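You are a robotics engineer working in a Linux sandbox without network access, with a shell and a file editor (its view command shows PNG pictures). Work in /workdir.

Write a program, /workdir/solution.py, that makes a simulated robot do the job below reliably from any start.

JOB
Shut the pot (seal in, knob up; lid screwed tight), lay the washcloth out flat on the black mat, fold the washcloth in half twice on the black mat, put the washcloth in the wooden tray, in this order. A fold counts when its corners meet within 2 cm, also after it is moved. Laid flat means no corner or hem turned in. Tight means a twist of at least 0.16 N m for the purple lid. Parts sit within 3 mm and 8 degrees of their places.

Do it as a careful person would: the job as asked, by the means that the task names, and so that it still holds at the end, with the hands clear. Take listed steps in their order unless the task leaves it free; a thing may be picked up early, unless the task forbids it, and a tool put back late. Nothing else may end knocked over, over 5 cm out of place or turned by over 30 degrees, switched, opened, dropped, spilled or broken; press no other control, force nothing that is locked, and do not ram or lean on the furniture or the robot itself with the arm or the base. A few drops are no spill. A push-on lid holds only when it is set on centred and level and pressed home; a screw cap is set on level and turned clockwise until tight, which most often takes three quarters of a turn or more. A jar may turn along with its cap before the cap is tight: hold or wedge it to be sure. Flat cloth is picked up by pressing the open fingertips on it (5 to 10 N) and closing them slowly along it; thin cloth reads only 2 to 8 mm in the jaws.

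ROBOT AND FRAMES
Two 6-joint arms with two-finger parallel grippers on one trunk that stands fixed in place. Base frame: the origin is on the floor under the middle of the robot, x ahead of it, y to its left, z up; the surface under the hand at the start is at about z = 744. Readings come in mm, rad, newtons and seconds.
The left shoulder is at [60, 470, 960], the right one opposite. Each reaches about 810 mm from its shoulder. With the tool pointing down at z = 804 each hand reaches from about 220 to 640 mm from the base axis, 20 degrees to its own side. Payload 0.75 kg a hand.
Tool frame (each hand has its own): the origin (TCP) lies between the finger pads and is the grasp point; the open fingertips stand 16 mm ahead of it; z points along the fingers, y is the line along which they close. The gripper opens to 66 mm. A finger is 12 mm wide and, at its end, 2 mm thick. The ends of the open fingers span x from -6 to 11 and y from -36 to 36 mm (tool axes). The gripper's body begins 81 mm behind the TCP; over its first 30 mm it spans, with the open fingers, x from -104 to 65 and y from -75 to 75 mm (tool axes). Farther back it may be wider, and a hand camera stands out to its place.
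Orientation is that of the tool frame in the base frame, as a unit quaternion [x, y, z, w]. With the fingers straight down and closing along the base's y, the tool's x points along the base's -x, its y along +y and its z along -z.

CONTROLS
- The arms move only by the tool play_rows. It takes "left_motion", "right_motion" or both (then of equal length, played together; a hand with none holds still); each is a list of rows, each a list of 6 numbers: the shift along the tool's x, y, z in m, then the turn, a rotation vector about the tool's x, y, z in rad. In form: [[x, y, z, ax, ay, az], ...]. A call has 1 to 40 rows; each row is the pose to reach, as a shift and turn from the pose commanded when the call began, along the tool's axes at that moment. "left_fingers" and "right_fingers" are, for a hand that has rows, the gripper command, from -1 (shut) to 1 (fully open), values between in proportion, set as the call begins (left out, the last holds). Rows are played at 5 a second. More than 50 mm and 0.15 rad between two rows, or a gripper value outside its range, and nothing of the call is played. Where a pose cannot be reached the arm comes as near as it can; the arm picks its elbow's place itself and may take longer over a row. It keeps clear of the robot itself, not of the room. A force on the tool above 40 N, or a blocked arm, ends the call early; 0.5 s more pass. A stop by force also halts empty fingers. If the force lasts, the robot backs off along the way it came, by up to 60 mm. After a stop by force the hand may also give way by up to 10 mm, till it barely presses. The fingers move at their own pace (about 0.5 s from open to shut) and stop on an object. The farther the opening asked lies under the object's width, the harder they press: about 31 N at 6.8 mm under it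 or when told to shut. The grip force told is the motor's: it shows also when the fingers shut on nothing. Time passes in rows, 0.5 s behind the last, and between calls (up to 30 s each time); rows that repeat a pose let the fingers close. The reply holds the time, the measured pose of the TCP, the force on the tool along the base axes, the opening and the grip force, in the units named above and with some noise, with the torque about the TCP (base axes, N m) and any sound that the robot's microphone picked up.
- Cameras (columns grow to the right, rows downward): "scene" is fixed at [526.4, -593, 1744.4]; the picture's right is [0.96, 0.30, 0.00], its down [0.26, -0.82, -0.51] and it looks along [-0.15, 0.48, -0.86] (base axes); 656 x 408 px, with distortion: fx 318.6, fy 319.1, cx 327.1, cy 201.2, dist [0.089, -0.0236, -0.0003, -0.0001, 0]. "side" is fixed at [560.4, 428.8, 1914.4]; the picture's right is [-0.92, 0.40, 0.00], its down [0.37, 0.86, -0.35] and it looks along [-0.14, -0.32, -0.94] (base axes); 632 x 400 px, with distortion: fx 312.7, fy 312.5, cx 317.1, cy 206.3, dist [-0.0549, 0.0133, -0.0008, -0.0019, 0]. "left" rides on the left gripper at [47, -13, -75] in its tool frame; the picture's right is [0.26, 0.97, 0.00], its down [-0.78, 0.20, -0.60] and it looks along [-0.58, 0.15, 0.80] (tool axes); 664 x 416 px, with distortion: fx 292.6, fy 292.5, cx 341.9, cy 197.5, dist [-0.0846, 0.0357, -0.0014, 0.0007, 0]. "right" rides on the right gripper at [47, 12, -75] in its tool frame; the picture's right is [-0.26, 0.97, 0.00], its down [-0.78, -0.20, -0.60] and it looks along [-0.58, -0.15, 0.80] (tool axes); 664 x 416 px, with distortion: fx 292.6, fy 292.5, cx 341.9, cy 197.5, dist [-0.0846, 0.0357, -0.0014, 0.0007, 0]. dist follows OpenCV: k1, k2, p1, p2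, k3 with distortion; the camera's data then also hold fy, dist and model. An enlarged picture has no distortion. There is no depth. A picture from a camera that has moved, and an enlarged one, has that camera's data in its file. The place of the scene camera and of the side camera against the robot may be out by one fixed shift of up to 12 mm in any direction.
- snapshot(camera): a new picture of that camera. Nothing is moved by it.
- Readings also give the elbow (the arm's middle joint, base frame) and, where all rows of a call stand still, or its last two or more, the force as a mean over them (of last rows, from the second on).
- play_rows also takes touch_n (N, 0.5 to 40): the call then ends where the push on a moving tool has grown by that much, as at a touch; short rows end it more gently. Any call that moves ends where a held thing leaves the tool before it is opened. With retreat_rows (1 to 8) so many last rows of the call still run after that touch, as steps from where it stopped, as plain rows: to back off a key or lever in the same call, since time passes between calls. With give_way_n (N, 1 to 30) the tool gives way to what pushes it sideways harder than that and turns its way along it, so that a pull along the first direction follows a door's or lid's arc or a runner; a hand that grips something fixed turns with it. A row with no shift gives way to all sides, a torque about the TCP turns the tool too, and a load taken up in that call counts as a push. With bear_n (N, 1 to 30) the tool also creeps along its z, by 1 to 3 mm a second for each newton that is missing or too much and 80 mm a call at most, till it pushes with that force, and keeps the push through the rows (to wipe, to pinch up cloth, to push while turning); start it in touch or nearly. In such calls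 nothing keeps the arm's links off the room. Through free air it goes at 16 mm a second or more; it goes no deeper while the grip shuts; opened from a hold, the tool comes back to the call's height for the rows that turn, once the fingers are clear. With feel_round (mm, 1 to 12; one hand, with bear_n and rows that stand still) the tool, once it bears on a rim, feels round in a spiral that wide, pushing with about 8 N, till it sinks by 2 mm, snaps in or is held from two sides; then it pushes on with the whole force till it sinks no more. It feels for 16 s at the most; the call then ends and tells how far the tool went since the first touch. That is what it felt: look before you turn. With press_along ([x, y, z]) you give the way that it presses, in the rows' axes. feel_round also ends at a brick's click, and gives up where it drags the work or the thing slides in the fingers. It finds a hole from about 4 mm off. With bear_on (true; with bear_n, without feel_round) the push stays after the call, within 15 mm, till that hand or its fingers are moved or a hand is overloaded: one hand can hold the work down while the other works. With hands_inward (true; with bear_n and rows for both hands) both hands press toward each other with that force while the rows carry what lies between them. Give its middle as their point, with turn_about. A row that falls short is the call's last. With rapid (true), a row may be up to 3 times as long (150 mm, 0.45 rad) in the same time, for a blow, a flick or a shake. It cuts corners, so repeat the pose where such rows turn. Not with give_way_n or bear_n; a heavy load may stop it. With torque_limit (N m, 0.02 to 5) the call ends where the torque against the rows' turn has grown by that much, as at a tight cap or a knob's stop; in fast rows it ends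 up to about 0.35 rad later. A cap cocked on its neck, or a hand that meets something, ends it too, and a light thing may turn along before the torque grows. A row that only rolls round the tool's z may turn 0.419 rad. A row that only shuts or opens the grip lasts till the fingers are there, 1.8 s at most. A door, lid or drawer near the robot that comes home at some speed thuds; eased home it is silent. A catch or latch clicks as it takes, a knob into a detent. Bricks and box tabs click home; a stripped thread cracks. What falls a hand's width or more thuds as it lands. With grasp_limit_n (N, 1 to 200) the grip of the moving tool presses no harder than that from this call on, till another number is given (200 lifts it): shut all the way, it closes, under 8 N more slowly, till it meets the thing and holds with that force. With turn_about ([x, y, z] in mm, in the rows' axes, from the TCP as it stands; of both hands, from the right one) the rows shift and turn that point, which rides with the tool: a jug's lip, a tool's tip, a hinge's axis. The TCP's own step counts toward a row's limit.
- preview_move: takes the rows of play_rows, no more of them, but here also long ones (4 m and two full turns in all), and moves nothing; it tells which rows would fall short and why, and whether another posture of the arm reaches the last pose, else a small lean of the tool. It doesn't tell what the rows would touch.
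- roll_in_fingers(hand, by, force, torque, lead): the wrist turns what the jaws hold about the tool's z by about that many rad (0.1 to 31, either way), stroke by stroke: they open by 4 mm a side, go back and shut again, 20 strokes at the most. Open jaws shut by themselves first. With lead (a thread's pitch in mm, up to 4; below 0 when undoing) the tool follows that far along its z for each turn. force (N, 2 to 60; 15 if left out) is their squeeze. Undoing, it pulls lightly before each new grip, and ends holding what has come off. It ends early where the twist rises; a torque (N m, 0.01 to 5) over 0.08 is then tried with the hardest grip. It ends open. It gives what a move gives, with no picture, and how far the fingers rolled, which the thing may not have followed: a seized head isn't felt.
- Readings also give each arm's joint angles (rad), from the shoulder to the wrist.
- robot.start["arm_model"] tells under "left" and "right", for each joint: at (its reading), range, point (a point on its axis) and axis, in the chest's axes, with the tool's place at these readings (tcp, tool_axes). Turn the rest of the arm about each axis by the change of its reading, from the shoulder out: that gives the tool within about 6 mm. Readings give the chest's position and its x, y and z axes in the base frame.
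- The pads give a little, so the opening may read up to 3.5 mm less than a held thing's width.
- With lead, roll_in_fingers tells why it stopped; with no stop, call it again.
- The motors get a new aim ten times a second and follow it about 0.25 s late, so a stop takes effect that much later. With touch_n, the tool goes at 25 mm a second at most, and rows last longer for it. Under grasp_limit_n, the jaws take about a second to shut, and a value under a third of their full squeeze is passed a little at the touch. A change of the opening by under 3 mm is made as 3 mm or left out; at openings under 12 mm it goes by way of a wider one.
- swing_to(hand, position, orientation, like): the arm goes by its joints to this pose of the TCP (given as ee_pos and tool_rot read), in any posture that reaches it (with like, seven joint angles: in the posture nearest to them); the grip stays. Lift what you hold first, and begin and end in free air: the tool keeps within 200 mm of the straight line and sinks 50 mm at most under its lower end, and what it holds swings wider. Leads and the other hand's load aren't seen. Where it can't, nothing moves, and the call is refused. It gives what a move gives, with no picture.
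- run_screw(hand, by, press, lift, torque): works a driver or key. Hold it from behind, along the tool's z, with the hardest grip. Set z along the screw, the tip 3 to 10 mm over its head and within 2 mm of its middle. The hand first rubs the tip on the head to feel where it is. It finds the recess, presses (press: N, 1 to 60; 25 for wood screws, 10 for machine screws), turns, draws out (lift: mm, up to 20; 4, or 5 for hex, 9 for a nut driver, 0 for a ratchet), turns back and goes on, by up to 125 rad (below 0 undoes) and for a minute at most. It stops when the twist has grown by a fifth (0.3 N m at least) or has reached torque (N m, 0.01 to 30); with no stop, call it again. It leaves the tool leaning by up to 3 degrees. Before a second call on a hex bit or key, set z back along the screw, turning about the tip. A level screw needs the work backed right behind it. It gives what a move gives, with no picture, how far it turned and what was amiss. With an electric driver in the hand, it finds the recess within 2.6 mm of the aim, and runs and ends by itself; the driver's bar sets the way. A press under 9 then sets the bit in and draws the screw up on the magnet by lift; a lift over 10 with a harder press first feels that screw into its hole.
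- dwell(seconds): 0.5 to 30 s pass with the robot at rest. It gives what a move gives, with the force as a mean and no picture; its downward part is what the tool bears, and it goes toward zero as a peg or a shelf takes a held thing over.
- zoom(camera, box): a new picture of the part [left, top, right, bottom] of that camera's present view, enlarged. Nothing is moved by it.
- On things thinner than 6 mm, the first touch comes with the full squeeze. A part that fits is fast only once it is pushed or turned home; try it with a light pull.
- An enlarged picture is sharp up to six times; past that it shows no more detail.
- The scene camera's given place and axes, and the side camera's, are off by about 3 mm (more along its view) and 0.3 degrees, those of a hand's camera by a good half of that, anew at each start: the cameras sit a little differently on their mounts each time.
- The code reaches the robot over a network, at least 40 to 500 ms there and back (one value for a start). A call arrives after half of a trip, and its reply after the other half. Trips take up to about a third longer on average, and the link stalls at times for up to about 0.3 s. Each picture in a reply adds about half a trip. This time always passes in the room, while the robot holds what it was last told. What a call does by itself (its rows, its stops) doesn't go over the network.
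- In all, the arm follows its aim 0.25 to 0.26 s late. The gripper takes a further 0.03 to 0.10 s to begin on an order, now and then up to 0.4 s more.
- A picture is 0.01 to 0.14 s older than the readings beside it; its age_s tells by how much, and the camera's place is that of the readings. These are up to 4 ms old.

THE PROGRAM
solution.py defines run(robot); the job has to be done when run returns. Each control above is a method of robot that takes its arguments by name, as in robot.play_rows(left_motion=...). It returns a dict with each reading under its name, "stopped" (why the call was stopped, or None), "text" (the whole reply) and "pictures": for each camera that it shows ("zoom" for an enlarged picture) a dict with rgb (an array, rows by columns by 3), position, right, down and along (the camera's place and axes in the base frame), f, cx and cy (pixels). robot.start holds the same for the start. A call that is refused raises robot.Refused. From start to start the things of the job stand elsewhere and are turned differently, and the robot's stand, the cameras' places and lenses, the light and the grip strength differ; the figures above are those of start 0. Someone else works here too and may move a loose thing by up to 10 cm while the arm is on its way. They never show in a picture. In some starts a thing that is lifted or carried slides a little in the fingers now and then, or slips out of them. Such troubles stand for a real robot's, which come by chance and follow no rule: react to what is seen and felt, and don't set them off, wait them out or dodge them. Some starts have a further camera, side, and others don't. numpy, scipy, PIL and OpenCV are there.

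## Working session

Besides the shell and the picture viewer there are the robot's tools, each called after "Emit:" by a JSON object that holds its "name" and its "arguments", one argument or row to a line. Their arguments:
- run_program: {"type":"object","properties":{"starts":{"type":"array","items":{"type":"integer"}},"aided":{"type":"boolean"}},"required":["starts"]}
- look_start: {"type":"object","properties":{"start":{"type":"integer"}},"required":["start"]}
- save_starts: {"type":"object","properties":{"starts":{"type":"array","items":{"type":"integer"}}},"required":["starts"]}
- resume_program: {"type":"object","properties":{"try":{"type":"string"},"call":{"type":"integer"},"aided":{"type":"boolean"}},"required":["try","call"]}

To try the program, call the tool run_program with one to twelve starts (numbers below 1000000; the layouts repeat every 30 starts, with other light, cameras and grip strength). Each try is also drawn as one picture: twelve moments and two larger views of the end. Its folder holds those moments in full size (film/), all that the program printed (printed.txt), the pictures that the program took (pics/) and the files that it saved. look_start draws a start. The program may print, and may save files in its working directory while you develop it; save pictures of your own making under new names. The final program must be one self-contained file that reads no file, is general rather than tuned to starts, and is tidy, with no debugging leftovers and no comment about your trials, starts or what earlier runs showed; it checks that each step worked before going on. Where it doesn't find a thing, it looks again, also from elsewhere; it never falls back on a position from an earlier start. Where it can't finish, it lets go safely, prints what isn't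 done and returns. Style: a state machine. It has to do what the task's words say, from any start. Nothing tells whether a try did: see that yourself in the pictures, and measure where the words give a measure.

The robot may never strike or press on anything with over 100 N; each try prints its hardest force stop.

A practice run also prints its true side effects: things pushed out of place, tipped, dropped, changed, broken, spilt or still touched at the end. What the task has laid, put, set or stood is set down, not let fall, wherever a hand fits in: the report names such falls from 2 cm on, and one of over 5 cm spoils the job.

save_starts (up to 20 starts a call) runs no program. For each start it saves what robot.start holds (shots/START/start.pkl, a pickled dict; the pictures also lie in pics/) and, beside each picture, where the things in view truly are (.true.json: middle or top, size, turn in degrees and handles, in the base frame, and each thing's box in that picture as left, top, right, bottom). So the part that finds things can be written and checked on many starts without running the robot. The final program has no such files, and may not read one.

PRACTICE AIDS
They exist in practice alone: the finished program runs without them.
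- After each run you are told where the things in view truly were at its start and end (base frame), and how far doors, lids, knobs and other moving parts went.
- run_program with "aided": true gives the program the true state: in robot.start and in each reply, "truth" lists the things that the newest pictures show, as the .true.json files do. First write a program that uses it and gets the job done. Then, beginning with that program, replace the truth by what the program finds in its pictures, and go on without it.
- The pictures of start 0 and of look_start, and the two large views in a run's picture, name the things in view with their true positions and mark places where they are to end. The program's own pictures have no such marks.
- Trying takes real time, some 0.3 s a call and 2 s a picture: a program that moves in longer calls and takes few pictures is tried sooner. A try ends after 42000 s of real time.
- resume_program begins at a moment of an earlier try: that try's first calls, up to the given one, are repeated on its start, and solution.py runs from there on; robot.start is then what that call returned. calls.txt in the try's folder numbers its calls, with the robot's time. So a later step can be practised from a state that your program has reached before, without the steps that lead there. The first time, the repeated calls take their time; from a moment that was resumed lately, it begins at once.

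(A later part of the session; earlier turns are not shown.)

```bash
cd /workdir && cat src/75_cloth.py
```

```text
class ClothWork:
    """Spreads, folds and stows the cloth."""

    LEFTWARDS = np.pi / 2
    # How far the hands are from the tail of a cloth that they pull taut before folding it, and how high.
    PULL_SPAN, PULL_Z = 241.0, 110.0
    # Heights over the shares of the way across a fold.
    HIGH_ARC = ((0.35, 135), (0.6, 115), (0.82, 72), (0.95, 35))
    LOW_ARC = ((0.35, 112), (0.6, 78), (0.78, 40), (0.9, 22))

    def __init__(self, rig, mat, pot):
        self.rig, self.mat, self.pot = rig, mat, pot
        self.hands = Hands(rig)
        self.left, self.right = self.hands.both
        self.lead, self.helper = self.hands.both
        self.view = self.sheet = self.hem = self.tail = self.tail_place = self.tray = None
        self.hanging = 0.0
        self.tried = []

    def see(self, cameras, centre, half, z=CLOTH_Z):
        """The cloth round centre, as these cameras show it from where they are."""
        plan = Plan(centre, half, 1.0 if np.max(half) < 160 else 1.5)
        box = at_height(plan.xy[::10, ::10].reshape(-1, 2), z)
        view = ClothView(plan, [self.rig.look_at(camera, box) for camera in cameras], z)
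        log_cloth(self.rig)  # DEV
        return view

    def watch(self, hands, centre, half, z=CLOTH_Z):
        """The cloth round centre, seen from above by these hands and by the scene camera."""
        arms = [hand.arm for hand in hands]
        self.rig.move({arm: [lifted(arm, 860), halfway(arm, lifted(arm, 860), watch_pose(arm, centre)),
                             watch_pose(arm, centre)] for arm in arms},
                      speed=200, rest=2, openings={arm: FULL_OPENING for arm in arms})
        view = self.see([arm.name for arm in arms] + ["scene"], centre, half, z)
        if not view.found:
            raise Trouble("the cloth is not where it was")
        return view

    def locate(self):
        """Where the cloth lies, roughly."""
        park(self.rig)
        scene = self.rig.look("scene")
        self.mat = find_mat(scene) or self.mat
        plan = Plan(self.mat.place([30, 0]), [280, 620], 3)
        view = ClothView(plan, [scene])
        for arm, side in ((self.rig.left, 380), (self.rig.right, -380), (self.rig.left, 0)):
            if not view.found:
                self.rig.move({arm: watch_pose(arm, self.mat.place([0, side]))}, speed=200, rest=2)
                view = ClothView(plan, [self.rig.look(arm.name)])
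        if not view.found:
            raise Trouble("the cloth was not found")
        return view.middle

    def look(self, centre=None, half=260):
        centre = self.locate() if centre is None else centre
        hands = [hand for hand in self.hands.both if hand.arm.side * centre[1] > -200]
        self.view = self.watch(hands, centre, half)
        self.sheet = Sheet(self.view)

    def floor(self, spot):
        """The height of what the cloth lies on at this spot, over the mat's."""
        if self.tray is not None and (np.abs(self.tray.local(spot.place)) < TRAY_HALF).all():
            return TRAY_FLOOR_Z - MAT_Z
        on_mat = any(self.mat.holds(spot.place + depth * spot.inward, -3) for depth in (-8, Hand.SCOOP_DEPTH))
        return 0.0 if on_mat else TABLE_Z - MAT_Z

    def scoop_plan(self, **options):
        return lambda hand, spot: hand.plan_scoop(spot, self.floor(spot), **options)

    def take(self, spots, plan, z=CLOTH_Z):
        """Pinches each hand's spot as plan(hand, spot) tells, after a close look; returns the spots as seen then."""
        spots, empty = dict(spots), list(spots)
        for _ in range(3):
            self.hands.hover({hand: plan(hand, spots[hand]) for hand in empty})
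            for hand in empty:
                view = self.see([hand.arm.name], spots[hand].place + 20 * spots[hand].inward, 80, z)
                before = spots[hand].place  # DEV
                spots[hand] = spots[hand].seen_in(view) if view.found else None
                if spots[hand] is None:
                    raise Trouble("from close by the cloth does not look as it did")
                log("  close look", hand.arm.name, before, spots[hand].place - before, "err", corner_error(self.rig, before), corner_error(self.rig, spots[hand].place))  # DEV
            self.hands.pinch({hand: plan(hand, spots[hand]) for hand in empty})
            empty = [hand for hand in empty if not hand.holds]
            if not empty:
                return spots
            self.hands.release(empty)
        raise Trouble("the fingers closed on nothing")

    def edges(self):
        """Places to pick the cloth up by. Best is a hem beside a corner: it then hangs with one corner lowest."""
        view, choices = self.view, []
        for corner in view.true_corners:
            for way, run in zip((1, -1), corner.hems):
                if run >= 54:
                    distance = min(run - 12, 78)
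                    choices.append((400 + 50 * corner.score + distance, Edge(corner.view, corner.index + way * distance // 2)))
        for index in range(0, len(view.outline), 8):
            beside = view.along(index, np.arange(-24, 25, 4))
            if view.clear[index] and all(length(corner.place - beside[6]) > 50 for corner in view.corners):
                choices.append((length(beside[6] - view.middle) - 12 * fit_line(beside)[2], Edge(view, index)))
        return [edge for _, edge in sorted(choices, key=lambda choice: -choice[0])
                if length(edge.place - self.pot[:2]) > 75 and all(length(edge.place - p) > 25 for p in self.tried[-3:])]

    def pick_up(self):
        """Takes the cloth by an edge, with the hand that leans least for it, and lifts it clear."""
        plan = self.scoop_plan(freedom=0.4)
        for edge in self.edges():
            pinches = {hand: plan(hand, edge) for hand in self.hands.both}
            leans = {hand: length(pinch.stance[4:]) for hand, pinch in pinches.items() if pinch is not None}
            if leans:
                break
        else:
            raise Trouble("the cloth is out of reach")
        self.tried.append(edge.place)
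        self.lead, self.helper = self.hands.both[::1 if min(leans, key=leans.get) is self.left else -1]
        park(self.rig, [self.helper.arm])
        self.take({self.lead: edge}, plan)
        self.hands.carry([self.hands.raised([self.lead], 60),
                          {self.lead: stance(self.view.middle, 400, self.lead.stance[3])}], 180)

    def trail(self):
        """Lets the cloth hang and drags it over the mat, so that its lowest corner trails flat before the other hand.

        Returns whether it hung long enough to be stretched between that corner and the hand."""
        hand, eye, side = self.lead, self.helper.arm, self.lead.arm.side
        x, y = self.mat.centre
        place = np.array([x - 110, y / 2 + side * 60])
        self.hands.carry([{hand: stance(place, 450, hand.arm.azimuth(place))}], 180)
        self.rig.move({eye: aim_pose(eye, eye.shoulder + [230, side * 40, -10], hand.place - 260 * UP)}, speed=200, rest=2)
        self.hanging = hanging = hanging_length(self.rig.look(eye.name), hand.place)
        log("HANG", hand.arm.name, self.hanging, hang_truth(self.rig, hand.place))  # DEV
        if hanging < 120:
            raise Trouble("the cloth does not hang from the hand")
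        park(self.rig, [eye])
        self.tail_place = np.array([np.clip(x - 140, 350, 420), np.clip(-side * 60, y - 110, y + 110)])
        way = heading(side * np.arcsin(min((170 + side * (y - self.tail_place[1])) / 360, 0.7)))

        def dragged(distance, z):
            return {hand: stance(self.tail_place + distance * way, z, hand.stance[3])}

        self.hands.carry([dragged(-130, hanging + 30)], 180, rest=3)
        self.hands.carry([dragged(10, hanging - 45), dragged(hanging - 50, 90), dragged(hanging - 10, 20)])
        return hanging > 305

    def stretch(self):
        """Takes the trailing corner too and drags the cloth sideways on, so that a neighbouring corner trails."""
        head, hands = self.lead.place[:2], self.hands
        view = self.watch([self.helper], 0.8 * self.tail_place + 0.2 * head, 190)
        ends = [corner for corner in view.true_corners + view.corners
                if length(corner.place - head) > np.linalg.norm(view.outline - head, axis=1).max() - 20]
        if not ends:
            raise Trouble("no corner trails")
        plan = self.scoop_plan(ways=(-self.lead.arm.side,), freedom=0.4)
        self.tail = self.take({self.helper: ends[0]}, plan)[self.helper]
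        span = self.left.stance[:2] - self.right.stance[:2]
        width, turned = max(length(span), self.hanging - 20), self.LEFTWARDS - bearing(span)
        yaws = {hand: hand.stance[3] + turned for hand in hands.both}
        x, y = np.clip(self.mat.centre[0] - 220, 265, 330), self.mat.centre[1] - 5

        def dragged(distance, z):
            return {hand: stance([x + distance, y + hand.arm.side * width / 2], z, yaw) for hand, yaw in yaws.items()}

        hands.carry([hands.raised(yaws, 180), dragged(0, 280)], rest=4)
        hands.carry([dragged(120, 185), dragged(300, 70), dragged(340, 20)])
        hands.release([self.lead])

    def take_neighbour(self):
        """Takes the corner that now trails; the stripes tell which hem joins it to the one that is held."""
        held, side = self.helper.place[:2], self.lead.arm.side
        view = self.watch([self.lead], held + [-170, side * 150], 200)
        corners = [corner for corner in view.true_corners + view.corners
                   if 220 < length(corner.place - held) < 310 and (corner.legs @ unit(held - corner.place)).max() > 0.85]
        if not corners:
            raise Trouble("no second corner trails")
        corner = min(corners, key=lambda corner: corner.place[0] - 60 * corner.score)
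        corner = self.take({self.lead: corner}, self.scoop_plan(ways=(-side,), freedom=0.4))[self.lead]
        leg = corner.leg_towards(held)
        tail_leg = self.tail.striped if leg == corner.striped else 1 - self.tail.striped
        self.hem = Hem({self.lead: corner.legs[leg], self.helper: self.tail.legs[tail_leg]})

    def take_hem(self):
        """Takes two neighbouring corners of a cloth that lies nearly open; False if there are none within reach."""
        def plan(hand, corner):
            way = -np.sign(across(hand.arm.side * (b.place - a.place)) @ corner.inward)
            return hand.plan_scoop(corner, self.floor(corner), ways=(way,))

        corners = [corner for corner in self.view.true_corners if corner.gap < 8]
        pairs = [(a, b) for a in corners for b in corners
                 if 235 < length(a.place - b.place) < CLOTH_SIDE + 15 and a.place[1] > b.place[1] + 100]
        for a, b in sorted(pairs, key=lambda pair: pair[0].place[0] + pair[1].place[0]):
            if plan(self.left, a) is not None and plan(self.right, b) is not None:
                self.take({self.left: a, self.right: b}, plan)
                self.hem = Hem({self.left: b.place - a.place, self.right: a.place - b.place})
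                return True
        return False

    @property
    def flat_place(self):
        """Where the middle of the open cloth is to lie: on the mat, and within both hands' reach for the folds."""
        return np.maximum(self.mat.centre - [37, 55], [478, -25])

    def lay(self):
        """Lets the cloth hang by its hem and draws it flat over the mat, towards the robot."""
        hem, (x, y) = self.hem, self.flat_place
        near = x - CLOTH_SIDE / 2 + Hand.INSET
        far = min(near + 370, 745)

        def at(x, z, swings=Hem.HANGING):
            return hem.stances(np.array([x, y]), z, self.LEFTWARDS, swings)

        self.hands.carry([self.hands.raised(self.hands.both, 120), at(x, 310), at(far, 320)], rest=5)
        show_hands(self.rig, "hem", 200)  # DEV
        self.hands.carry([at(far - 10, 280), at(far - 80, 235), at(near + 50, 55, hem.trailing()),
                          at(near, 8, hem.trailing())], 130)
        self.hands.lay_corners({hand: unit([-1, hand.arm.side]) for hand in self.hands.both}, 5)
        self.look(self.flat_place, 210)

    @property
    def lies_open(self):
        """Whether the cloth lies open on the mat, square to the robot, but for the tips of its corners."""
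        return (self.sheet.measures(CLOTH_SIDE, CLOTH_SIDE, 16, 12, 24) and abs(self.sheet.turn) < 0.25
                and all(self.mat.holds(place, -3) for place in self.sheet.places)
                and length(self.sheet.middle - self.flat_place) < 60)

    def raised_tips(self):
        return [corner for corner in self.sheet.corners if corner.gap > 8]

    def iron(self):
        """Brushes the raised tips of the corners over and presses them flat."""
        for corner in self.raised_tips():
            hand = self.left if corner.place[1] > self.sheet.middle[1] else self.right
            yaws = [bearing(corner.inward), bearing(-corner.inward)]
            tip = hand.level_stance(corner.place + 12 * corner.inward, 1.5, yaws, 1.0)
            if tip is not None:
                inner, middle = (tip + np.r_[depth * corner.inward, 0, 0, 0, 0] for depth in (50, 20))
                self.hands.hover({hand: Pinch(tip, 0)})
                self.hands.brush(hand, [np.r_[at[:2], z, at[3:]] for at, z in ((inner, 50), (inner, 5), (tip, 5))])
                for at in (tip, middle):
                    self.hands.land({hand: Pinch(at, 0)})
                self.hands.release([hand], 0)
        self.look(self.sheet.middle, 210)

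    def swing_over(self, ends, arc, speed):
        starts = {hand: hand.stance for hand in ends}
        stops = [{hand: starts[hand] + share * (ends[hand] - starts[hand]) for hand in ends} for share, _ in arc]
        for stop, (_, z) in zip(stops, arc):
            for at in stop.values():
                at[2] = z
        self.hands.carry(stops + [ends], speed, rest=2)

    def fold_once(self):
        """Takes the near corners, pulls the cloth taut towards the robot and lays them on the far ones."""
        sheet, hands = self.sheet, self.hands
        spots = {self.left: sheet.near_left, self.right: sheet.near_right}
        self.take(spots, lambda hand, corner: hand.plan_scoop(corner, ways=(-hand.arm.side,)))
        span = self.left.stance[:2] - self.right.stance[:2]
        hem = Hem({self.left: -span, self.right: span}, length(span))
        tail = np.array([max(self.mat.centre[0] - 55, 470), self.flat_place[1]])
        hands.carry([hands.raised(spots, 25), hem.stances(tail - [self.PULL_SPAN, 0], self.PULL_Z, self.LEFTWARDS,
                                                          Hem.HANGING - 0.12)], 100, rest=2)
        view = self.see(["scene"], tail - [30, 0], [110, 220])
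        if not view.found:
            raise Trouble("the cloth is not where it was")
        ends = [SheetCorner(view, [1, side]).place for side in (1, -1)]
        log("  tail", ends, [corner_error(self.rig, end) for end in ends])  # DEV
        if abs(length(ends[0] - ends[1]) - CLOTH_SIDE) > 20:
            raise Trouble("the far hem does not lie straight")
        axis = bearing(ends[0] - ends[1])
        ahead = heading(axis - np.pi / 2)
        middle = (ends[0] + ends[1]) / 2
        self.swing_over(hem.stances(middle - Hand.INSET * ahead, 8, axis, Hem.TURNED_OVER), self.HIGH_ARC, 110)
        log_cloth(self.rig, True)  # DEV
        hands.lay_corners({hand: heading(axis - np.pi / 2 + hand.arm.side * np.pi / 4) for hand in spots}, 6)
        self.look(middle - CLOTH_SIDE / 4 * ahead, [140, 210])
        if not self.sheet.measures(CLOTH_SIDE / 2, CLOTH_SIDE, 16, 18, 20):
            raise Trouble("the first fold is not neat")

    def fold_twice(self):
        """Takes both corners of the left end, pulls the cloth taut and lays them on the right end.

        The right hand, nearer the robot, leans back so that the hands have room side by side."""
        sheet, hands, left, right = self.sheet, self.hands, self.left, self.right
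        spots = {left: sheet.far_left, right: sheet.near_left}
        self.take(spots, lambda hand, corner: hand.plan_scoop(corner, thickness=2.2, ways=(1,),
                                                              least_tilt=0.5 * (hand is right)), CLOTH_Z + 2)
        span = left.stance[:2] - right.stance[:2]
        hem = Hem({left: -span, right: span}, length(span))
        tail = np.array([(left.stance[0] + right.stance[0]) / 2, -70 - max(sheet.far_left.place[0] - 485, 0) * 0.7])
        pulled = hem.stances(tail + [0, self.PULL_SPAN], self.PULL_Z, 0.0, {left: Hem.HANGING, right: Hem.HANGING - 0.2})
        pulled[right][4:] = 0.8 * heading(0.7)
        hands.carry([hands.raised(spots, 25), pulled], 100, rest=2)
        view = self.see(["scene"], tail + [20, 30], [140, 90], CLOTH_Z + 1)
        if not view.found:
            raise Trouble("the cloth is not where it was")
        corner = SheetCorner(view, [1, -1])
        log("  tail", corner.place, np.degrees(bearing(corner.inward)), corner_error(self.rig, corner.place))  # DEV
        axis = wrap(bearing(-corner.inward) + np.pi / 4)
        if abs(axis) > 0.35:
            raise Trouble("the right end does not lie straight")
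        middle = corner.place + Hand.SCOOP_DEPTH * corner.inward - hem.width / 2 * heading(axis)
        ends = hem.stances(middle, 10, axis, {left: Hem.TURNED_OVER, right: Hem.TURNED_OVER - 0.28})
        ends[right][4:] = 0.65 * heading(0.1)
        self.swing_over(ends, self.LOW_ARC, 100)
        log_cloth(self.rig, True)  # DEV
        hands.lay_corners({left: heading(axis - np.pi / 4), right: heading(axis - 3 * np.pi / 4)}, 12)
        self.look(corner.place + CLOTH_SIDE / np.sqrt(8) * corner.inward, 140)
        if not self.lies_folded:
            raise Trouble("the second fold is not neat")

    @property
    def lies_folded(self):
        return self.sheet.measures(CLOTH_SIDE / 2, CLOTH_SIDE / 2, 22, 22, 20)

    def find_tray(self):
        pictures = [self.rig.look("scene")]
        if self.right.pinch is None:
            arm = self.rig.right
            self.rig.move({arm: watch_pose(arm, self.mat.place([20, -380]))}, speed=200, rest=2)
            pictures.append(self.rig.look(arm.name))
        return find_tray(pictures, self.mat)

    def stow(self):
        """Takes all four layers by their open corner and draws the folded cloth into the tray."""
        hand, hands = self.right, self.hands
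        park(self.rig, [self.rig.left])
        self.tray = self.find_tray()
        if self.tray is None:
            raise Trouble("the tray was not found")
        self.take({hand: self.sheet.far_right}, lambda hand, corner: hand.plan_straddle(corner, 21), CLOTH_Z + 4)
        first = hand.stance
        hands.carry([hands.raised([hand], 30)], 60)
        hands.carry([{hand: first + [-15, 15, 110, 0, 0, 0]}, {hand: first + [-40, 40, 225, 0, 0, 0]}], 130)
        tray = self.find_tray()
        if tray is not None and length(tray.centre - self.tray.centre) > 20:
            self.tray = tray
        yaw = wrap(self.tray.yaw, np.pi / 2) - np.pi / 4

        def at(distance, z):
            return {hand: stance(self.tray.centre + distance * heading(yaw), z, yaw)}

        hands.carry([at(-130, 245), at(-125, 200)], 130, rest=3)
        hands.carry([at(-70, 165), at(10, 95), at(70, 35), at(85, 8)], 90, rest=2)
        hands.release([hand])

    def check_stowed(self):
        self.view = self.watch([self.right], self.tray.centre, 190, TRAY_FLOOR_Z + 4)
        self.sheet = Sheet(self.view)
        self.tray = self.find_tray() or self.tray
        if not (np.abs(self.tray.local(self.sheet.places)) < TRAY_HALF + 8).all():
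            raise Trouble("the cloth does not lie within the tray")
        if not self.lies_folded:
            raise Trouble("the folds have come apart")
```

```bash
cd /workdir && cat src/90_main.py src/dev.py && cat exp/s4.py && cat queue.txt && cat mk build lg
```

```text
class Job:
    """The state machine. Each state does one step, checks it and returns the next state."""

    STEPS = ("shut the pot", "lay the washcloth flat", "fold the washcloth twice", "put the washcloth in the tray")
    # For each state: how often it may be entered, and the state to go on with after trouble in it.
    STATES = {
        "survey": (3, "survey"),
        "look_into_pot": (10, "look_into_pot"),
        "insert_seal": (5, "look_into_pot"),
        "press_seal": (4, "look_into_pot"),
        "set_lid_on": (5, "set_lid_on"),
        "turn_lid": (10, "turn_lid"),
        "find_cloth": (20, "find_cloth"),
        "judge_cloth": (40, "find_cloth"),
        "trail": (16, "find_cloth"),
        "stretch": (12, "find_cloth"),
        "lay": (12, "find_cloth"),
        "iron": (10, "find_cloth"),
        "fold_once": (6, "find_cloth"),
        "fold_twice": (5, "find_cloth"),
        "stow": (4, "find_cloth"),
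    }

    def __init__(self, robot):
        self.rig = Rig(robot)
        self.pot = self.cloth = None
        self.entered = dict.fromkeys(self.STATES, 0)
        self.steps_done = 0
        self.lid_turned = 0.0
        self.mends = 0

    def run(self, state="survey"):
        while state is not None and self.entered[state] < self.STATES[state][0]:
            enter_state(self, state)  # DEV
            self.entered[state] += 1
            try:
                state = getattr(self, state)()
            except Trouble as trouble:
                print(f"{state}: {trouble}")
                note_trouble(self, state, trouble)  # DEV
                self.let_go()
                state = self.STATES[state][1]
        self.let_go()
        park(self.rig)
        left = self.STEPS[self.steps_done:]
        print("Not done: " + "; ".join(left) if left else "Done.")

    def let_go(self):
        """Sets down what the hands hold."""
        try:
            if self.cloth is not None:
                self.cloth.hands.set_down(self.cloth.mat)
            elif self.pot is not None:
                self.pot.put_back()
        except Trouble as trouble:
            print(f"letting go: {trouble}")

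    def survey(self):
        rig = self.rig
        mat = find_mat(rig.first["scene"])
        if mat is None:
            park(rig)
            mat = find_mat(rig.look("scene"))
        if mat is None:
            raise Trouble("the mat was not found")
        note_mat(rig, mat)  # DEV
        if not calibrate_arms(rig, mat):
            raise Trouble("the hands' cameras do not agree on the mat")
        park(rig)
        walls = table_ends([rig.first["scene"], rig.look("scene")], mat) + [5, 22]
        log("walls", walls - mat.centre)  # DEV
        for arm in rig.arms:
            arm.walls = walls
        self.pot = PotWork(rig, mat)
        if PARAMS.get("skip_pot"): return skip_pot(self)  # DEV
        return "look_into_pot"

    def look_into_pot(self):
        empty = self.pot.find_open_pot()
        self.pot.make_room()
        return "insert_seal" if empty else "press_seal"

    def insert_seal(self):
        self.pot.insert_seal()
        return "look_into_pot"

    def press_seal(self):
        self.pot.press_seal()
        return "set_lid_on"

    def set_lid_on(self):
        self.pot.pot = self.pot.hover(POT, self.pot.pot)
        self.pot.set_lid_on()
        return "turn_lid"

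    def turn_lid(self):
        turned, resisted = self.pot.turn_lid()
        self.lid_turned += turned
        if not resisted or self.lid_turned < 1.5 * np.pi:
            return "turn_lid"
        self.steps_done = 1
        self.cloth = ClothWork(self.rig, self.pot.mat, self.pot.hover(CAPPED_POT, self.pot.pot))
        return "find_cloth"

    def find_cloth(self):
        self.steps_done = 1
        self.cloth.look()
        return "judge_cloth"

    def judge_cloth(self):
        """Picks the least that will get the cloth flat; two mends in a row that fail mean starting afresh."""
        cloth = self.cloth
        if cloth.lies_open and not cloth.raised_tips():
            self.steps_done = 2
            return "fold_once"
        self.mends += 1
        if self.mends <= 3 and cloth.lies_open and self.mends % 2:
            return "iron"
        if self.mends <= 3 and cloth.view.area > 0.65 * CLOTH_SIDE ** 2 and cloth.take_hem():
            return "lay"
        return "trail"

    def trail(self):
        self.mends = 0
        self.cloth.pick_up()
        if self.cloth.trail():
            return "stretch"
        self.let_go()
        return "find_cloth"

    def stretch(self):
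        self.cloth.stretch()
        self.cloth.take_neighbour()
        return "lay"

    def lay(self):
        self.cloth.lay()
        return "judge_cloth"

    def iron(self):
        self.cloth.iron()
        return "judge_cloth"

    def fold_once(self):
        self.cloth.fold_once()
        return "fold_twice"

    def fold_twice(self):
        self.cloth.fold_twice()
        self.steps_done = 3
        return "stow"

    def stow(self):
        self.cloth.stow()
        self.cloth.check_stowed()
        self.steps_done = 4
        return None


def run(robot):
    return dev_run(robot)  # DEV
    Job(robot).run()
import pickle, time, io, traceback  # DEV
np.set_printoptions(precision=1, suppress=True, linewidth=220)  # DEV
_DEV = dict(calls=0, t=0.0, truth={}, f=None, quiet=False, t0=time.time())  # DEV
TRUTH = _DEV['truth']  # DEV
def log(*a):  # DEV
    if _DEV['quiet']: print(*a); return  # DEV
    if _DEV['f'] is None: _DEV['f'] = open('log.txt', 'w')  # DEV
    a = [round(float(x), 2) if isinstance(x, (float, np.floating)) else x for x in a]  # DEV
    print('[%d %.0fs]' % (_DEV['calls'], _DEV['t']), *a, file=_DEV['f'], flush=True)  # DEV
def note_reply(control, args, r):  # DEV
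    _DEV['reply'] = r; _DEV['calls'] += 1; _DEV['t'] = r.get('time', _DEV['t'])  # DEV
    for t in r.get('truth') or []: TRUTH[t['name']] = t  # DEV
    if r.get('stopped'): log('   stopped:', r['stopped'])  # DEV
    extra = {k: v for k, v in r.items() if not (k in ('stopped', 'text', 'time', 'truth', 'pictures', 'taken', 'arm_model', 'stops so far') or k.startswith(('left_', 'right_', 'chest')) or 'joints allow' in k or 'of its own' in k)}  # DEV
    if extra: log('   told:', extra)  # DEV
def note_picture(camera, p):  # DEV
    d = {k: v for k, v in vars(p).items() if k not in ('rgb', 'colour', 'hidden')}  # DEV
    d = {k: (v.p, v.R) if isinstance(v, Pose) else v for k, v in d.items()}  # DEV
    p.number = _DEV['calls']  # DEV
    _DEV.setdefault('pics', {})[_DEV['calls']] = dict(d, camera=camera, truth=dict(TRUTH), rgb=cv2.imencode('.png', p.rgb)[1] if _DEV.get('keep') else None, hidden=cv2.imencode('.png', (p.hidden > .5).astype(np.uint8))[1] if _DEV.get('keep') else None)  # DEV
def keep(name, value):  # DEV
    pickle.dump(value, open(name + '.pkl', 'wb'))  # DEV
def dump(name, rgb):  # DEV
    if not _DEV['quiet']: cv2.imwrite('d%03d_%s.jpg' % (_DEV['calls'], name), np.nan_to_num(rgb).astype(np.uint8)[..., ::-1])  # DEV
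def finish_dev():  # DEV
    keep('pics', _DEV.get('pics', {})); keep('lags', _DEV.get('lags', [])); log('real seconds', time.time() - _DEV['t0'])  # DEV
def checkpoint(name, thing):  # DEV
    import copyreg  # DEV
    class P(pickle.Pickler):  # DEV
        def persistent_id(self, o):  # DEV
            if o is _DEV.get('robot'): return 'robot'  # DEV
            if isinstance(o, type) and globals().get(o.__name__) is o and o.__module__ == Pose.__module__: return o.__name__  # DEV
    P(open('ck_%s.pkl' % name, 'wb')).dump((thing, _DEV['calls'], dict(TRUTH))); log('checkpoint', name)  # DEV
def restore(path):  # DEV
    class U(pickle.Unpickler):  # DEV
        def persistent_load(self, i): return _DEV.get('robot') if i == 'robot' else globals()[i]  # DEV
    thing, _DEV['calls'], t = U(open(path, 'rb')).load(); TRUTH.update(t)  # DEV
    return thing  # DEV
def dump_view(v, pictures, seen, z):  # DEV
    plan = v.plan; ims = [np.nan_to_num(plan.draw(p, z, p.rgb.astype(np.float32))) * (0.4 + 0.6 * s[..., None]) for p, s in zip(pictures, seen)]  # DEV
    ims = [np.ascontiguousarray(i.astype(np.uint8)) for i in ims]  # DEV
    if v.found:  # DEV
        for im in ims:  # DEV
            cv2.polylines(im, [plan.cell(v.outline).round().astype(np.int32)], True, (255, 0, 0), 1)  # DEV
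            for c in v.corners + v.true_corners:  # DEV
                q = plan.cell(c.place).astype(int).tolist(); cv2.circle(im, q, 4, (0, 255, 0) if c.score > .45 else (255, 0, 255), 1)  # DEV
                cv2.putText(im, '%.1f' % c.score, (q[0] + 5, q[1]), 0, .35, (255, 255, 255))  # DEV
        x = plan.cell(v.outline); a = np.maximum(x.min(0).astype(int) - 30, 0); b = x.max(0).astype(int) + 30  # DEV
        ims = [i[a[1]:b[1], a[0]:b[0]] for i in ims]  # DEV
        log('view area %.2f' % (v.area / 90000), [(c.place.round().astype(int).tolist(), int(np.degrees(c.angle)), round(float(c.score), 1), c.hems) for c in v.true_corners])  # DEV
    v.image = np.hstack(ims); dump('view', v.image)  # DEV
def dump_round(part, picture, foot):  # DEV
    im = picture.rgb.copy()  # DEV
    for r, h in part.circles:  # DEV
        for q in picture.project(foot + r * part.RING + h * UP)[::2]: cv2.circle(im, tuple(q.round().astype(int).tolist()), 1, (0, 255, 0), -1)  # DEV
    _DEV['round'] = im; dump(part.name.replace(' ', '_'), im)  # DEV
def note_lag(arm, lag, end, path, bad):  # DEV
    e = np.linalg.lstsq(arm.jacobian(arm.reading), arm.reading.twist_to(end), rcond=None)[0]  # DEV
    _DEV.setdefault('lags', []).append(dict(n=_DEV['calls'], arm=arm.name, old=arm.lag, new=lag, e=e, rows=len(path), rest=sum(p is path[-1] for p in path) - 1, bad=bool(bad) or bool(arm.strain.any()), p=arm.reading.p, q=_DEV['reply'].get(arm.name + '_joint angles')))  # DEV
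PARAMS = {}  # DEV
class Halt(Exception): pass  # DEV
def true_corners(rig): return np.array(TRUTH['washcloth']['own_corners']) + rig.off  # DEV
def note_mat(rig, mat): rig.off = np.r_[mat.centre - TRUTH['black mat']['top'][:2], 0] if 'black mat' in TRUTH else np.zeros(3); log('mat', mat.centre, np.degrees(mat.yaw), 'off', rig.off)  # DEV
def corner_error(rig, p):  # DEV
    if 'washcloth' not in TRUTH: return None  # DEV
    d = p - true_corners(rig)[:, :2]; return d[np.argmin(np.linalg.norm(d, axis=1))]  # DEV
def hang_truth(rig, tip):  # DEV
    if 'washcloth' in TRUTH: c = true_corners(rig); return 'true', round(tip[2] - c[:, 2].min()), 'held at', np.sort(np.linalg.norm(c - tip, axis=1)).round()  # DEV
def log_cloth(rig, look=False):  # DEV
    if 'washcloth' not in TRUTH: return  # DEV
    if look: show_hands(rig, 'end', 90)  # DEV
    c = true_corners(rig); t = TRUTH['washcloth']; d = np.linalg.norm(c[:, None] - c, axis=2)  # DEV
    line = ('cloth', (c - [0, 0, MAT_Z]).round(0).astype(int).tolist(), 'open', t['lies_open'], 'top', t['top_z'] - MAT_Z, 'pairs %.0f all %.0f' % (min(max(d[0, 1], d[2, 3]), max(d[0, 3], d[1, 2])), d.max()))  # DEV
    if line != _DEV.get('line'): log(*line)  # DEV
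    _DEV['line'] = line  # DEV
def show_hands(rig, name, half):  # DEV
    if not PARAMS.get('peek'): return  # DEV
    box = np.array([a.pose.tip + [x * half, y * half * .5, z] for a in rig.arms for x in (-1, 1) for y in (-1, 1) for z in (MAT_Z - a.pose.tip[2], 0)])  # DEV
    dump(name, rig.look_at('scene', box).rgb)  # DEV
def peek(rig, arms):  # DEV
    if not PARAMS.get('peek'): return  # DEV
    ims = []  # DEV
    for a in arms:  # DEV
        box = np.array([a.pose.tip + a.pose.R @ [x * 20, y * 32, 0] for x in (-1, 1) for y in (-1, 1)]); ims.append(cv2.resize(rig.look_at(a.name, box).rgb, (332, 208)))  # DEV
    dump('peek', np.hstack(ims)); log_cloth(rig)  # DEV
def enter_state(job, state):  # DEV
    log('STATE', state, job.entered[state] + 1)  # DEV
    if state in ('look_into_pot', 'press_seal', 'set_lid_on', 'turn_lid') or (state == 'find_cloth' and not job.entered[state]):  # DEV
        for n in ('body butter pot', 'white seal', 'purple lid'):  # DEV
            if n in TRUTH: t = TRUTH[n]; log('  T', n[-4:], t.get('centre'), 'yaw', t.get('yaw'), 'tilt', t.get('tilt'), t.get('foot_top_z'))  # DEV
    if state in PARAMS.get('halt_at', ()) and _DEV.get('begun') or _DEV['t'] - _DEV['t_first'] > PARAMS.get('halt_time', 1e9): raise Halt(state)  # DEV
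    _DEV['begun'] = True  # DEV
    if PARAMS.get('checkpoints') and state not in ('survey', 'look_into_pot', 'press_seal'):  # DEV
        r = job.rig.call('dwell', seconds=0.5); name = '%03d_%s' % (_DEV['calls'], state); checkpoint(name, (job, state))  # DEV
        open('ck.idx', 'a').write(repr((name, r['time'], list(r['left_ee_pos']) + list(r['right_ee_pos']))) + '\n')  # DEV
def note_trouble(job, state, trouble):  # DEV
    log('TROUBLE', state, trouble)  # DEV
    if PARAMS.get('peek'): dump('trouble', job.rig.look('scene').rgb); log_cloth(job.rig)  # DEV
    if state in PARAMS.get('halt_trouble', ()): raise Halt(state)  # DEV
def skip_pot(job):  # DEV
    job.cloth = ClothWork(job.rig, job.pot.mat, np.array(TRUTH['body butter pot']['centre']) + job.rig.off); return 'find_cloth'  # DEV
def variant():  # DEV
    import glob, os  # DEV
    Q = eval(open('/workdir/queue.txt').read())  # DEV
    n = len(set(os.path.basename(d)[:3] for d in glob.glob('/workdir/runs/*') if os.path.basename(d)[:3] >= Q[0] and os.path.exists(d + '/log.txt') and os.path.realpath(d) != os.path.realpath('.')))  # DEV
    log('VAR', n, Q[1 + n]); return Q[1 + n]  # DEV
def dev_run(robot):  # DEV
    import glob, os  # DEV
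    _DEV['robot'] = robot; _DEV['keep'] = PARAMS.get('keep', True); s = robot.start; _DEV['t_first'] = s.get('time', 0)  # DEV
    try:  # DEV
        if s.get('time', 0) < 1:  # DEV
            note_reply('start', {}, s); _DEV['calls'] = 0; job, state = Job(robot), 'survey'  # DEV
        else:  # DEV
            here = np.r_[s['left_ee_pos'], s['right_ee_pos']]  # DEV
            found = [(abs(t - s['time']) + np.abs(here - p).max(), os.path.dirname(f) + '/ck_%s.pkl' % n) for f in glob.glob('/workdir/runs/*/ck.idx') for n, t, p in map(eval, open(f))]  # DEV
            job, state = restore(min(found)[1]); _DEV['t'] = s['time']; log('resumed', min(found))  # DEV
        if PARAMS.get('queue'): PARAMS.update(variant())  # DEV
        for k, v in PARAMS.items():  # DEV
            if '.' in k: setattr(globals()[k.split('.')[0]], k.split('.')[1], v)  # DEV
        if 'experiment' in globals(): return experiment(job)  # DEV
        job.run(PARAMS.get('state', state)); log('END steps', job.steps_done)  # DEV
    except Halt as h: log('HALT', h)  # DEV
    except Exception: log(traceback.format_exc()); print('EXC')  # DEV
    finally: finish_dev()  # DEV
def rel(rig, what):
    rig.look('scene', [300, 180, 360, 220]); c = true_corners(rig) - [0, 0, MAT_Z]
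    if 'order' not in _DEV:
        m = c.mean(0); _DEV['order'] = [int(np.argmax((c - m)[:, :2] @ d)) for d in ([1, -1], [-1, -1], [-1, 1], [1, 1])]
    c = c[_DEV['order']]; r = lambda v: str(v.round().astype(int).tolist()).replace(' ', '')
    d = np.linalg.norm(c[:, None] - c, axis=2)
    log('REL', what, 'BR', r(c[0]), 'TR-BR', r(c[1] - c[0]), 'BL', r(c[3]), 'TL-BL', r(c[2] - c[3]), *(('BL-BR', r(c[3] - c[0]), 'ALL %.1f' % d.max(), 'xy %.1f' % np.linalg.norm(c[:, None, :2] - c[:, :2], axis=2).max()) if d.max() < 100 else ()))
def shots(rig, name, places, half=45):
    ims = []
    for p in places:
        box = np.array([[p[0] + a * half, p[1] + b * half, z] for a in (-1, 1) for b in (-1, 1) for z in (744, 770)])
        ims.append(cv2.resize(rig.look_at('scene', box).rgb[:, 120:540], (250, 247)))
    dump(name, np.hstack(ims))
def beside(corner, way, distance):
    k = int(np.argmax(corner.legs @ way)); s = copy(corner)
    s.place = corner.place + distance * corner.legs[k]; s.inward = across(corner.legs[k]) * np.sign(across(corner.legs[k]) @ corner.inward)
    return s
def lay_hem(hands, outward, z, far):
    rig = hands.rig; rel(rig, 'held')
    rig.still(rig.arms, 2, {arm: hands.LOOSE for arm in rig.arms}); rel(rig, 'opened'); paths = {}
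    for hand in hands.both:
        hand.pinch = None; low = z + abs(hand.arm.pose.R[2, 1]) * hands.LOOSE / 2
        paths[hand.arm] = [hand.pose(np.r_[hand.stance[:2] + f * outward, height, hand.stance[3:]]) for f, height in ((4, low), (far, low), (far + 4, low + 60))]
    rig.move(paths, speed=70); rel(rig, 'brushed')
def fold1(self, P):
    sheet, hands, rig = self.sheet, self.hands, self.rig
    Hand.SCOOP_DEPTH, Hand.SCOOP_DRAW = P['d'], P.get('draw', 7)
    spots = {self.left: sheet.near_left, self.right: sheet.near_right}
    spots = self.take(spots, lambda hand, c: hand.plan_scoop(beside(c, [0, -hand.arm.side], P['hem']), ways=(-hand.arm.side,)))
    span = self.left.stance[:2] - self.right.stance[:2]; rel(rig, 'shut')
    shift = (sum(h.stance[:2] - spots[h].place for h in spots) / 2) @ unit(span); log('shift', shift)
    hem = Hem({self.left: -span, self.right: span}, length(span))
    tail = np.array([max(self.mat.centre[0] - 55, 470), self.flat_place[1]])
    hands.carry([hands.raised(spots, 25), hem.stances(tail - [self.PULL_SPAN, 0], self.PULL_Z, self.LEFTWARDS, Hem.HANGING)], 100, rest=2)
    view = self.see(["scene"], tail - [30, 0], [110, 220])
    ends = [SheetCorner(view, [1, side]).place for side in (1, -1)]
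    log("  tail", ends, [corner_error(self.rig, end) for end in ends])
    axis = bearing(ends[0] - ends[1]); ahead = heading(axis - np.pi / 2); middle = (ends[0] + ends[1]) / 2
    self.swing_over(hem.stances(middle - P['inset'] * ahead + shift * heading(axis), P.get('z', 8), axis, Hem.HANGING), self.HIGH_ARC, 110)
    lay_hem(hands, ahead, P.get('bz', 7), P.get('far', 20))
    self.look(middle - CLOTH_SIDE / 4 * ahead, [140, 210]); shots(rig, 'a', ends)
def experiment(job):
    self, rig = job.cloth, job.rig; rel(rig, 'flat')
    fold1(self, PARAMS['f1'])
['061', dict(f1=dict(d=19, hem=22, inset=14)), dict(f1=dict(d=20, hem=10, inset=14)), dict(f1=dict(d=23, hem=22, inset=16))]
#!/bin/bash
# dev build: mk 'key=value, ...' [extra files]
cd /workdir; P="$1"; shift
(cat src/10_geometry.py src/dev.py src/[2-9]*.py "$@"; echo "PARAMS.update(dict($P))  # DEV") > solution.py; python3 -m py_compile solution.py
#!/bin/bash
# final build
cd /workdir; cat src/[1-9]*.py | grep -v '# DEV$' > solution.py; python3 -m py_compile solution.py; wc -l solution.py
#!/bin/bash
# lg RUNDIR... : short log ; X=extra pattern to drop, G=pattern to keep
cd /workdir; for r in "$@"; do for d in runs/$r*/; do echo "== $d"; grep -v "view area\|variant\|checkp\|calibrate\|told: {'stopped\|  T \|${X:-zzzz}" $d/log.txt -h | grep "${G:-.}" | cut -c1-${W:-190} | awk '{k=$0; sub(/^\[[^]]*\] /,"",k); if(k!=p)print; p=k}'; done; done
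```

```bash
cd /workdir && cat src/60_clothview.py src/62_tray.py && cat src/10_geometry.py
```

```text
CLOTH_SIDE = 296.0
CLOTH_Z = MAT_Z + 1.5
FIRST_STRIPE, STRIPE_PITCH = 30.0, 60.0


def yellowness(colour):
    return -0.5 * colour[..., 0] + 2 * colour[..., 1]


def cloth_masks(colour, step):
    """Where a plan shows cloth, and where it shows the cloth's white stripes."""
    yellow = cv2.morphologyEx((yellowness(colour) > 0.62).astype(np.uint8), cv2.MORPH_OPEN, disc(2 / step))
    white = (colour[..., 2] > -0.05) & (colour[..., 0] < -0.2) & ~is_wood(colour)
    white &= cv2.dilate(yellow, disc(10 / step)) > 0
    cloth = cv2.morphologyEx(yellow | white, cv2.MORPH_CLOSE, disc(7 / step))
    return cv2.morphologyEx(cloth, cv2.MORPH_OPEN, disc(2 / step)) > 0, (cloth > 0) & (yellow == 0)


def fit_line(points):
    """A point on the line, its direction from the first point to the last, and the largest miss."""
    middle = points.mean(axis=0)
    direction = np.linalg.svd(points - middle)[2][0]
    direction = direction * np.sign(direction @ (points[-1] - points[0]) + 1e-9)
    return middle, direction, np.abs((points - middle) @ across(direction)).max()


def crossing(a, along_a, b, along_b):
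    return a + along_a * ((b - a) @ across(along_b)) / (along_a @ across(along_b) + 1e-9)


class Edge:
    """A place on the cloth's outline."""

    def __init__(self, view, index):
        self.place = view.along(index, 0)
        self.inward = across(unit(view.along(index, 16) - view.along(index, -16)))

    def seen_in(self, view):
        """The same edge in another view; None if it is not there."""
        distances = np.linalg.norm(view.outline - self.place, axis=1)
        edges = (Edge(view, index) for index in np.argsort(distances) if view.clear[index] and distances[index] < 22)
        return next((edge for edge in edges if edge.inward @ self.inward > 0.7), None)


class Corner:
    """A sharp bend of the cloth's outline.

    Its score tells how much it is like a flat corner of the hem, striped which leg the stripes run along,
    and gap how much of its tip is missing."""

    def __init__(self, view, index, span=np.arange(6, 35, 2)):
        lines = [fit_line(view.along(index, way * span)) for way in (1, -1)]
        self.view, self.index = view, index
        self.legs = np.array([line[1] for line in lines])
        self.angle = np.arccos(np.clip(self.legs[0] @ self.legs[1], -1, 1))
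        self.inward = unit(self.legs.sum(axis=0))
        self.place = crossing(*lines[0][:2], *lines[1][:2])
        self.gap = float(np.linalg.norm(view.outline - self.place, axis=1).min())
        if self.gap > 25:
            self.place = view.outline[index]
        self.hems = [view.straight_run(index, way) for way in (1, -1)]
        square = abs(self.angle - np.pi / 2) < 0.35 and max(line[2] for line in lines) < 4
        patterns = [self.pattern(view, *legs) for legs in (self.legs, self.legs[::-1])]
        self.score = max(patterns) if square else 0.0
        self.striped = int(np.argmax(patterns))

    def seen_in(self, view):
        """A true corner near this one in another view; None if there is none."""
        corners = [corner for corner in view.true_corners
                   if length(corner.place - self.place) < 32 and corner.inward @ self.inward > 0.6]
        return min(corners, key=lambda corner: length(corner.place - self.place), default=None)

    def leg_towards(self, place):
        return int(np.argmax(self.legs @ (place[:2] - self.place)))

    def pattern(self, view, along, other):
        """The share of a stripe along one hem that is white, less the share of white beside it."""
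        def white(offsets):
            places = self.place + np.arange(6, 43, 4)[:, None, None] * along + np.array(offsets)[:, None] * other
            return view.at(view.stripes, places).mean()

        return max(white(stripe + np.array([-2, 0, 2])) - 2 * white(stripe + np.array([-21, -17, -13, 13, 17]))
                   for stripe in FIRST_STRIPE + np.array([-3, 0, 3]))


class SheetCorner(Corner):
    """The corner that lies farthest in a direction, from the hems' course beside it."""

    def __init__(self, view, direction):
        super().__init__(view, int(np.argmax(view.outline @ direction)), np.arange(16, 71, 2))

    def seen_in(self, view):
        """This corner, shifted to where its hems lie in another view; None if they are not there."""
        offsets, normals, misses = view.outline[view.clear] - self.place, across(self.legs), []
        for leg, normal in zip(self.legs, normals):
            beside = (offsets @ normal)[(np.abs(offsets @ leg - 32) < 16) & (np.abs(offsets @ normal) < 14)]
            if len(beside) < 5:
                return None
            misses.append(np.median(beside))
        shifted = copy(self)
        shifted.place = self.place + np.linalg.lstsq(normals, misses, rcond=0.3)[0]
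        return shifted


class ClothView:
    """The cloth as pictures show it from above: what all of them have as cloth at height z."""

    def __init__(self, plan, pictures, z=CLOTH_Z):
        self.plan = plan
        quiet, _DEV['nodump'] = _DEV.get('nodump'), True  # DEV
        self.parts = [ClothView(plan, [picture], z) for picture in pictures] if len(pictures) > 1 else []
        _DEV['nodump'] = quiet  # DEV
        seen = np.array([plan.draw(picture, z, picture.hidden) < 0.5 for picture in pictures])
        masks, stripes = np.swapaxes([cloth_masks(plan.draw(picture, z), plan.step) for picture in pictures], 0, 1)
        self.stripes = ((stripes & seen).sum(axis=0) / np.maximum(seen.sum(axis=0), 1)).astype(np.float32)
        self.unseen = cv2.dilate((~seen.any(axis=0)).astype(np.float32), disc(4 / plan.step))
        mask = (masks & seen).any(axis=0) & (masks | ~seen).all(axis=0)
        contours = cv2.findContours(mask.astype(np.uint8), cv2.RETR_EXTERNAL, cv2.CHAIN_APPROX_NONE)[0]
        contour = max(contours, key=cv2.contourArea, default=None)
        self.area = 0.0 if contour is None else cv2.contourArea(contour) * plan.step ** 2
        self.found = self.area > 1200
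        self.corners = []
        if self.found:
            self.mask = cv2.drawContours(np.zeros(plan.shape, np.uint8), [contour], -1, 1, -1) > 0
            self.middle = plan.xy[self.mask].mean(axis=0)
            self.trace(plan.place(contour[:, 0]))
            self.corners = [Corner(self, index) for index in self.bends()]
        if not quiet: dump_view(self, pictures, seen, z)  # DEV

    def trace(self, points):
        """The outline, a point every 2 mm, anticlockwise."""
        if (across(points - self.middle) * (np.roll(points, -1, axis=0) - points)).sum() < 0:
            points = points[::-1]
        points = np.mean([np.roll(points, k, axis=0) for k in range(-1, 2)], axis=0)
        run = np.r_[0, np.cumsum(np.linalg.norm(np.diff(points, axis=0, append=points[:1]), axis=1))]
        marks = np.arange(0, run[-1], 2.0)
        self.outline = np.column_stack([np.interp(marks, run[:-1], c, period=run[-1]) for c in points.T])
        self.clear = self.at(self.unseen, self.outline[None])[0] < 0.5

    def at(self, image, places):
        cells = self.plan.cell(places).astype(np.float32)
        return cv2.remap(image, cells[..., 0], cells[..., 1], cv2.INTER_LINEAR, borderMode=cv2.BORDER_REPLICATE)

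    def along(self, index, distance):
        return self.outline[(index + np.round(np.asarray(distance) / 2).astype(int)) % len(self.outline)]

    def bends(self):
        """Where the outline is in clear view and turns outwards most sharply."""
        ahead = unit(np.roll(self.outline, -10, axis=0) - self.outline)
        behind = unit(self.outline - np.roll(self.outline, 10, axis=0))
        bend = np.arctan2((across(behind) * ahead).sum(axis=1), (behind * ahead).sum(axis=1))
        near = range(-10, 11)
        sharpest = bend >= np.max([np.roll(bend, k) for k in near], axis=0)
        return np.flatnonzero(sharpest & (bend > 0.8) & np.all([np.roll(self.clear, k) for k in near], axis=0))

    def straight_run(self, index, way):
        """How far the outline runs on from a corner without a kink."""
        for distance in range(24, int(CLOTH_SIDE), 6):
            first, last = (self.along(index, way * np.array([start, start + 16])) for start in (8, distance))
            if (unit(first[1] - first[0]) @ unit(last[1] - last[0]) < 0.9
                    or not self.clear[(index + way * (distance + 16) // 2) % len(self.clear)]):
                break
        return distance + 6

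    @property
    def true_corners(self):
        """The corners of the hem that show in this view or in one of its pictures, the clearest first."""
        found = []
        for corner in sorted(chain(self.corners, *(part.corners for part in self.parts)), key=lambda c: -c.score):
            if corner.score > 0.45 and all(length(corner.place - other.place) > 20 for other in found):
                found.append(corner)
        return found


class Sheet:
    """The outline taken as a four-sided sheet: its corners anticlockwise from the far left, its sides and its fill."""

    def __init__(self, view):
        angle = wrap(np.radians(cv2.minAreaRect(view.outline.astype(np.float32))[2]), np.pi / 2)
        self.corners = [SheetCorner(view, heading(angle + (2 * k + 1) * np.pi / 4)) for k in range(4)]
        self.far_left, self.near_left, self.near_right, self.far_right = self.corners
        self.places = np.array([corner.place for corner in self.corners])
        self.middle, self.turn = self.places.mean(axis=0), angle
        self.sides = np.linalg.norm(self.places - np.roll(self.places, -1, axis=0), axis=1)
        self.fill = view.area / max(cv2.contourArea(self.places.astype(np.float32)), 1.0)
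        self.gaps = np.array([corner.gap for corner in self.corners])
        self.shown = view.clear.mean()
        log("sheet", self.middle, "sides", self.sides, "fill %.3f" % self.fill, "gaps", self.gaps, "shown", self.shown, "turn", np.degrees(angle), "scores", [round(float(c.score), 1) for c in self.corners])  # DEV

    def measures(self, depth, width, under, over, gap):
        """Whether it is a full rectangle of this depth and width, give or take."""
        misses = self.sides - [depth, width, depth, width]
        return bool(misses.min() > -under and misses.max() < over and abs(self.fill - 1) < 0.05
                    and self.gaps.max() < gap and self.shown > 0.85)


def hanging_length(picture, tip):
    """How far the cloth hangs down from tip; 0 if it does not."""
    step = 2.0
    sideways = at_height(across(unit((tip - picture.pose.p)[:2])), 0.0)
    drops, offsets = np.arange(0, tip[2] - MAT_Z, step), np.arange(-200, 201, step)
    pixels = picture.project(tip - drops[:, None, None] * UP + offsets[:, None] * sideways)
    cloth = cloth_masks(picture.sample(pixels), step)[0]
    labels = cv2.connectedComponents(cloth.astype(np.uint8))[1]
    below = labels[(drops > 20) & (drops < 120)][:, np.abs(offsets) < 50]
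    dump('hang', picture.sample(pixels, picture.rgb.astype(np.float32)) * (0.6 + 0.4 * cloth[..., None]))  # DEV
    if (below > 0).mean() < 0.15:
        return 0.0
    return float(drops[(labels == np.bincount(below[below > 0]).argmax()).any(axis=1)].max())


TRAY_HALF = np.array([168.0, 108.0])
TRAY_WALL = 11.0
TRAY_FLOOR_Z, TRAY_RIM_Z = TABLE_Z + 6, TABLE_Z + 28


def is_wood(colour):
    return (colour[..., 0] < -0.5) & (np.abs(colour[..., 1] + 0.06) < 0.085)


def find_tray(pictures, mat):
    """The tray is the rectangle of wood that has table or mat all round; None if it does not show."""
    plan, z = Plan(mat.place([30, -330]), 330, 4), TRAY_RIM_Z - 8
    seen = np.array([plan.draw(picture, z, picture.hidden) < 0.5 for picture in pictures])
    colour = np.array([plan.draw(picture, z) for picture in pictures])
    wood, bare, seen = ((mask & seen).any(axis=0).astype(np.float32)
                        for mask in (is_wood(colour), is_table(colour) | is_mat(colour), seen))

    def share(image, mask):
        total, shown = (cv2.filter2D(i, -1, mask / np.float32(mask.sum()), borderType=cv2.BORDER_CONSTANT)
                        for i in (image, seen))
        return total / np.maximum(shown, 0.3)

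    offsets = Plan([0, 0], 240, plan.step).xy
    best, best_score = None, 0.7
    for yaw in np.radians(np.arange(-90, 90, 3.0)):
        outside = (np.abs(Rectangle([0, 0], yaw).local(offsets)) - TRAY_HALF - TRAY_WALL).max(axis=2)
        score = share(wood - 2 * bare, outside < 0) + 0.5 * share(bare - wood, (outside > 0) & (outside < 20))
        if score.max() > best_score:
            best, best_score = Rectangle(plan.xy.reshape(-1, 2)[score.argmax()], yaw), score.max()
    log("tray", best and best.centre, best and np.degrees(best.yaw), best_score)  # DEV
    return best


"""Shut the pot, spread the washcloth on the mat, fold it twice and lay it in the tray.

Lengths are in mm and angles in rad. Places are in the base frame as the scene camera
shows it; each arm is calibrated into that frame by looking at the mat.
"""
from copy import copy
from itertools import chain

import cv2
import numpy as np
from scipy.spatial.transform import Rotation

LEFT, RIGHT = "left", "right"
UP = np.array([0.0, 0.0, 1.0])

MAT_Z = 744.0
TABLE_Z = 740.0
MAT_HALF = np.array([210.0, 215.0])

FINGER_TIP = 16.0
FULL_OPENING = 66.0


class Trouble(Exception):
    """A step did not work."""


def unit(v):
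    v = np.asarray(v, float)
    return v / (np.linalg.norm(v, axis=-1, keepdims=True) + 1e-12)


def length(v):
    return float(np.linalg.norm(v))


def turn(rotation_vector):
    return cv2.Rodrigues(np.asarray(rotation_vector, float))[0]


def rotation_vector(matrix):
    return Rotation.from_matrix(matrix).as_rotvec()


def heading(angle):
    return np.array([np.cos(angle), np.sin(angle)])


def bearing(v):
    return float(np.arctan2(v[1], v[0]))


def across(v):
    return np.stack([-v[..., 1], v[..., 0]], axis=-1)


def wrap(angle, period=2 * np.pi):
    return (angle + period / 2) % period - period / 2


def at_height(xy, z):
    xy = np.asarray(xy, float)[..., :2]
    return np.concatenate([xy, np.broadcast_to(z, xy.shape[:-1])[..., None]], axis=-1)


def tool_axes(yaw, tilt=0.0, towards=None):
    """Fingers down, the camera looking along yaw; the tips then swung out by tilt."""
    towards = yaw if towards is None else towards
    swing = turn(tilt * np.array([np.sin(towards), -np.cos(towards), 0.0]))
    return swing @ turn(yaw * UP) @ np.diag([-1.0, 1.0, -1.0])


def tilt_of(axes):
    return float(np.arccos(np.clip(-axes[2, 2], -1, 1)))


def lowest_nip(tilt):
    """Where the fingertips meet the table, in the tool frame: at their lower corner if the hand leans."""
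    return np.array([2.5 + 7 * min(tilt / 0.25, 1.0), 0.0, FINGER_TIP])


class Pose:
    def __init__(self, p, R):
        self.p = np.array(p, float)
        self.R = np.array(R, float)

    def __matmul__(self, other):
        return Pose(self.p + self.R @ other.p, self.R @ other.R)

    def inverse(self):
        return Pose(-self.R.T @ self.p, self.R.T)

    def shifted(self, shift):
        return Pose(self.p + shift, self.R)

    def twisted(self, twist):
        """Turned about its own origin by twist[:3] and shifted by twist[3:], in base axes."""
        return Pose(self.p + twist[3:], turn(twist[:3]) @ self.R)

    def twist_to(self, other):
        return np.r_[rotation_vector(other.R @ self.R.T), other.p - self.p]

    @property
    def tip(self):
        return self.p + FINGER_TIP * self.R[:, 2]

    @staticmethod
    def with_tip(tip, R):
        return Pose(np.asarray(tip, float) - FINGER_TIP * R[:, 2], R)
```

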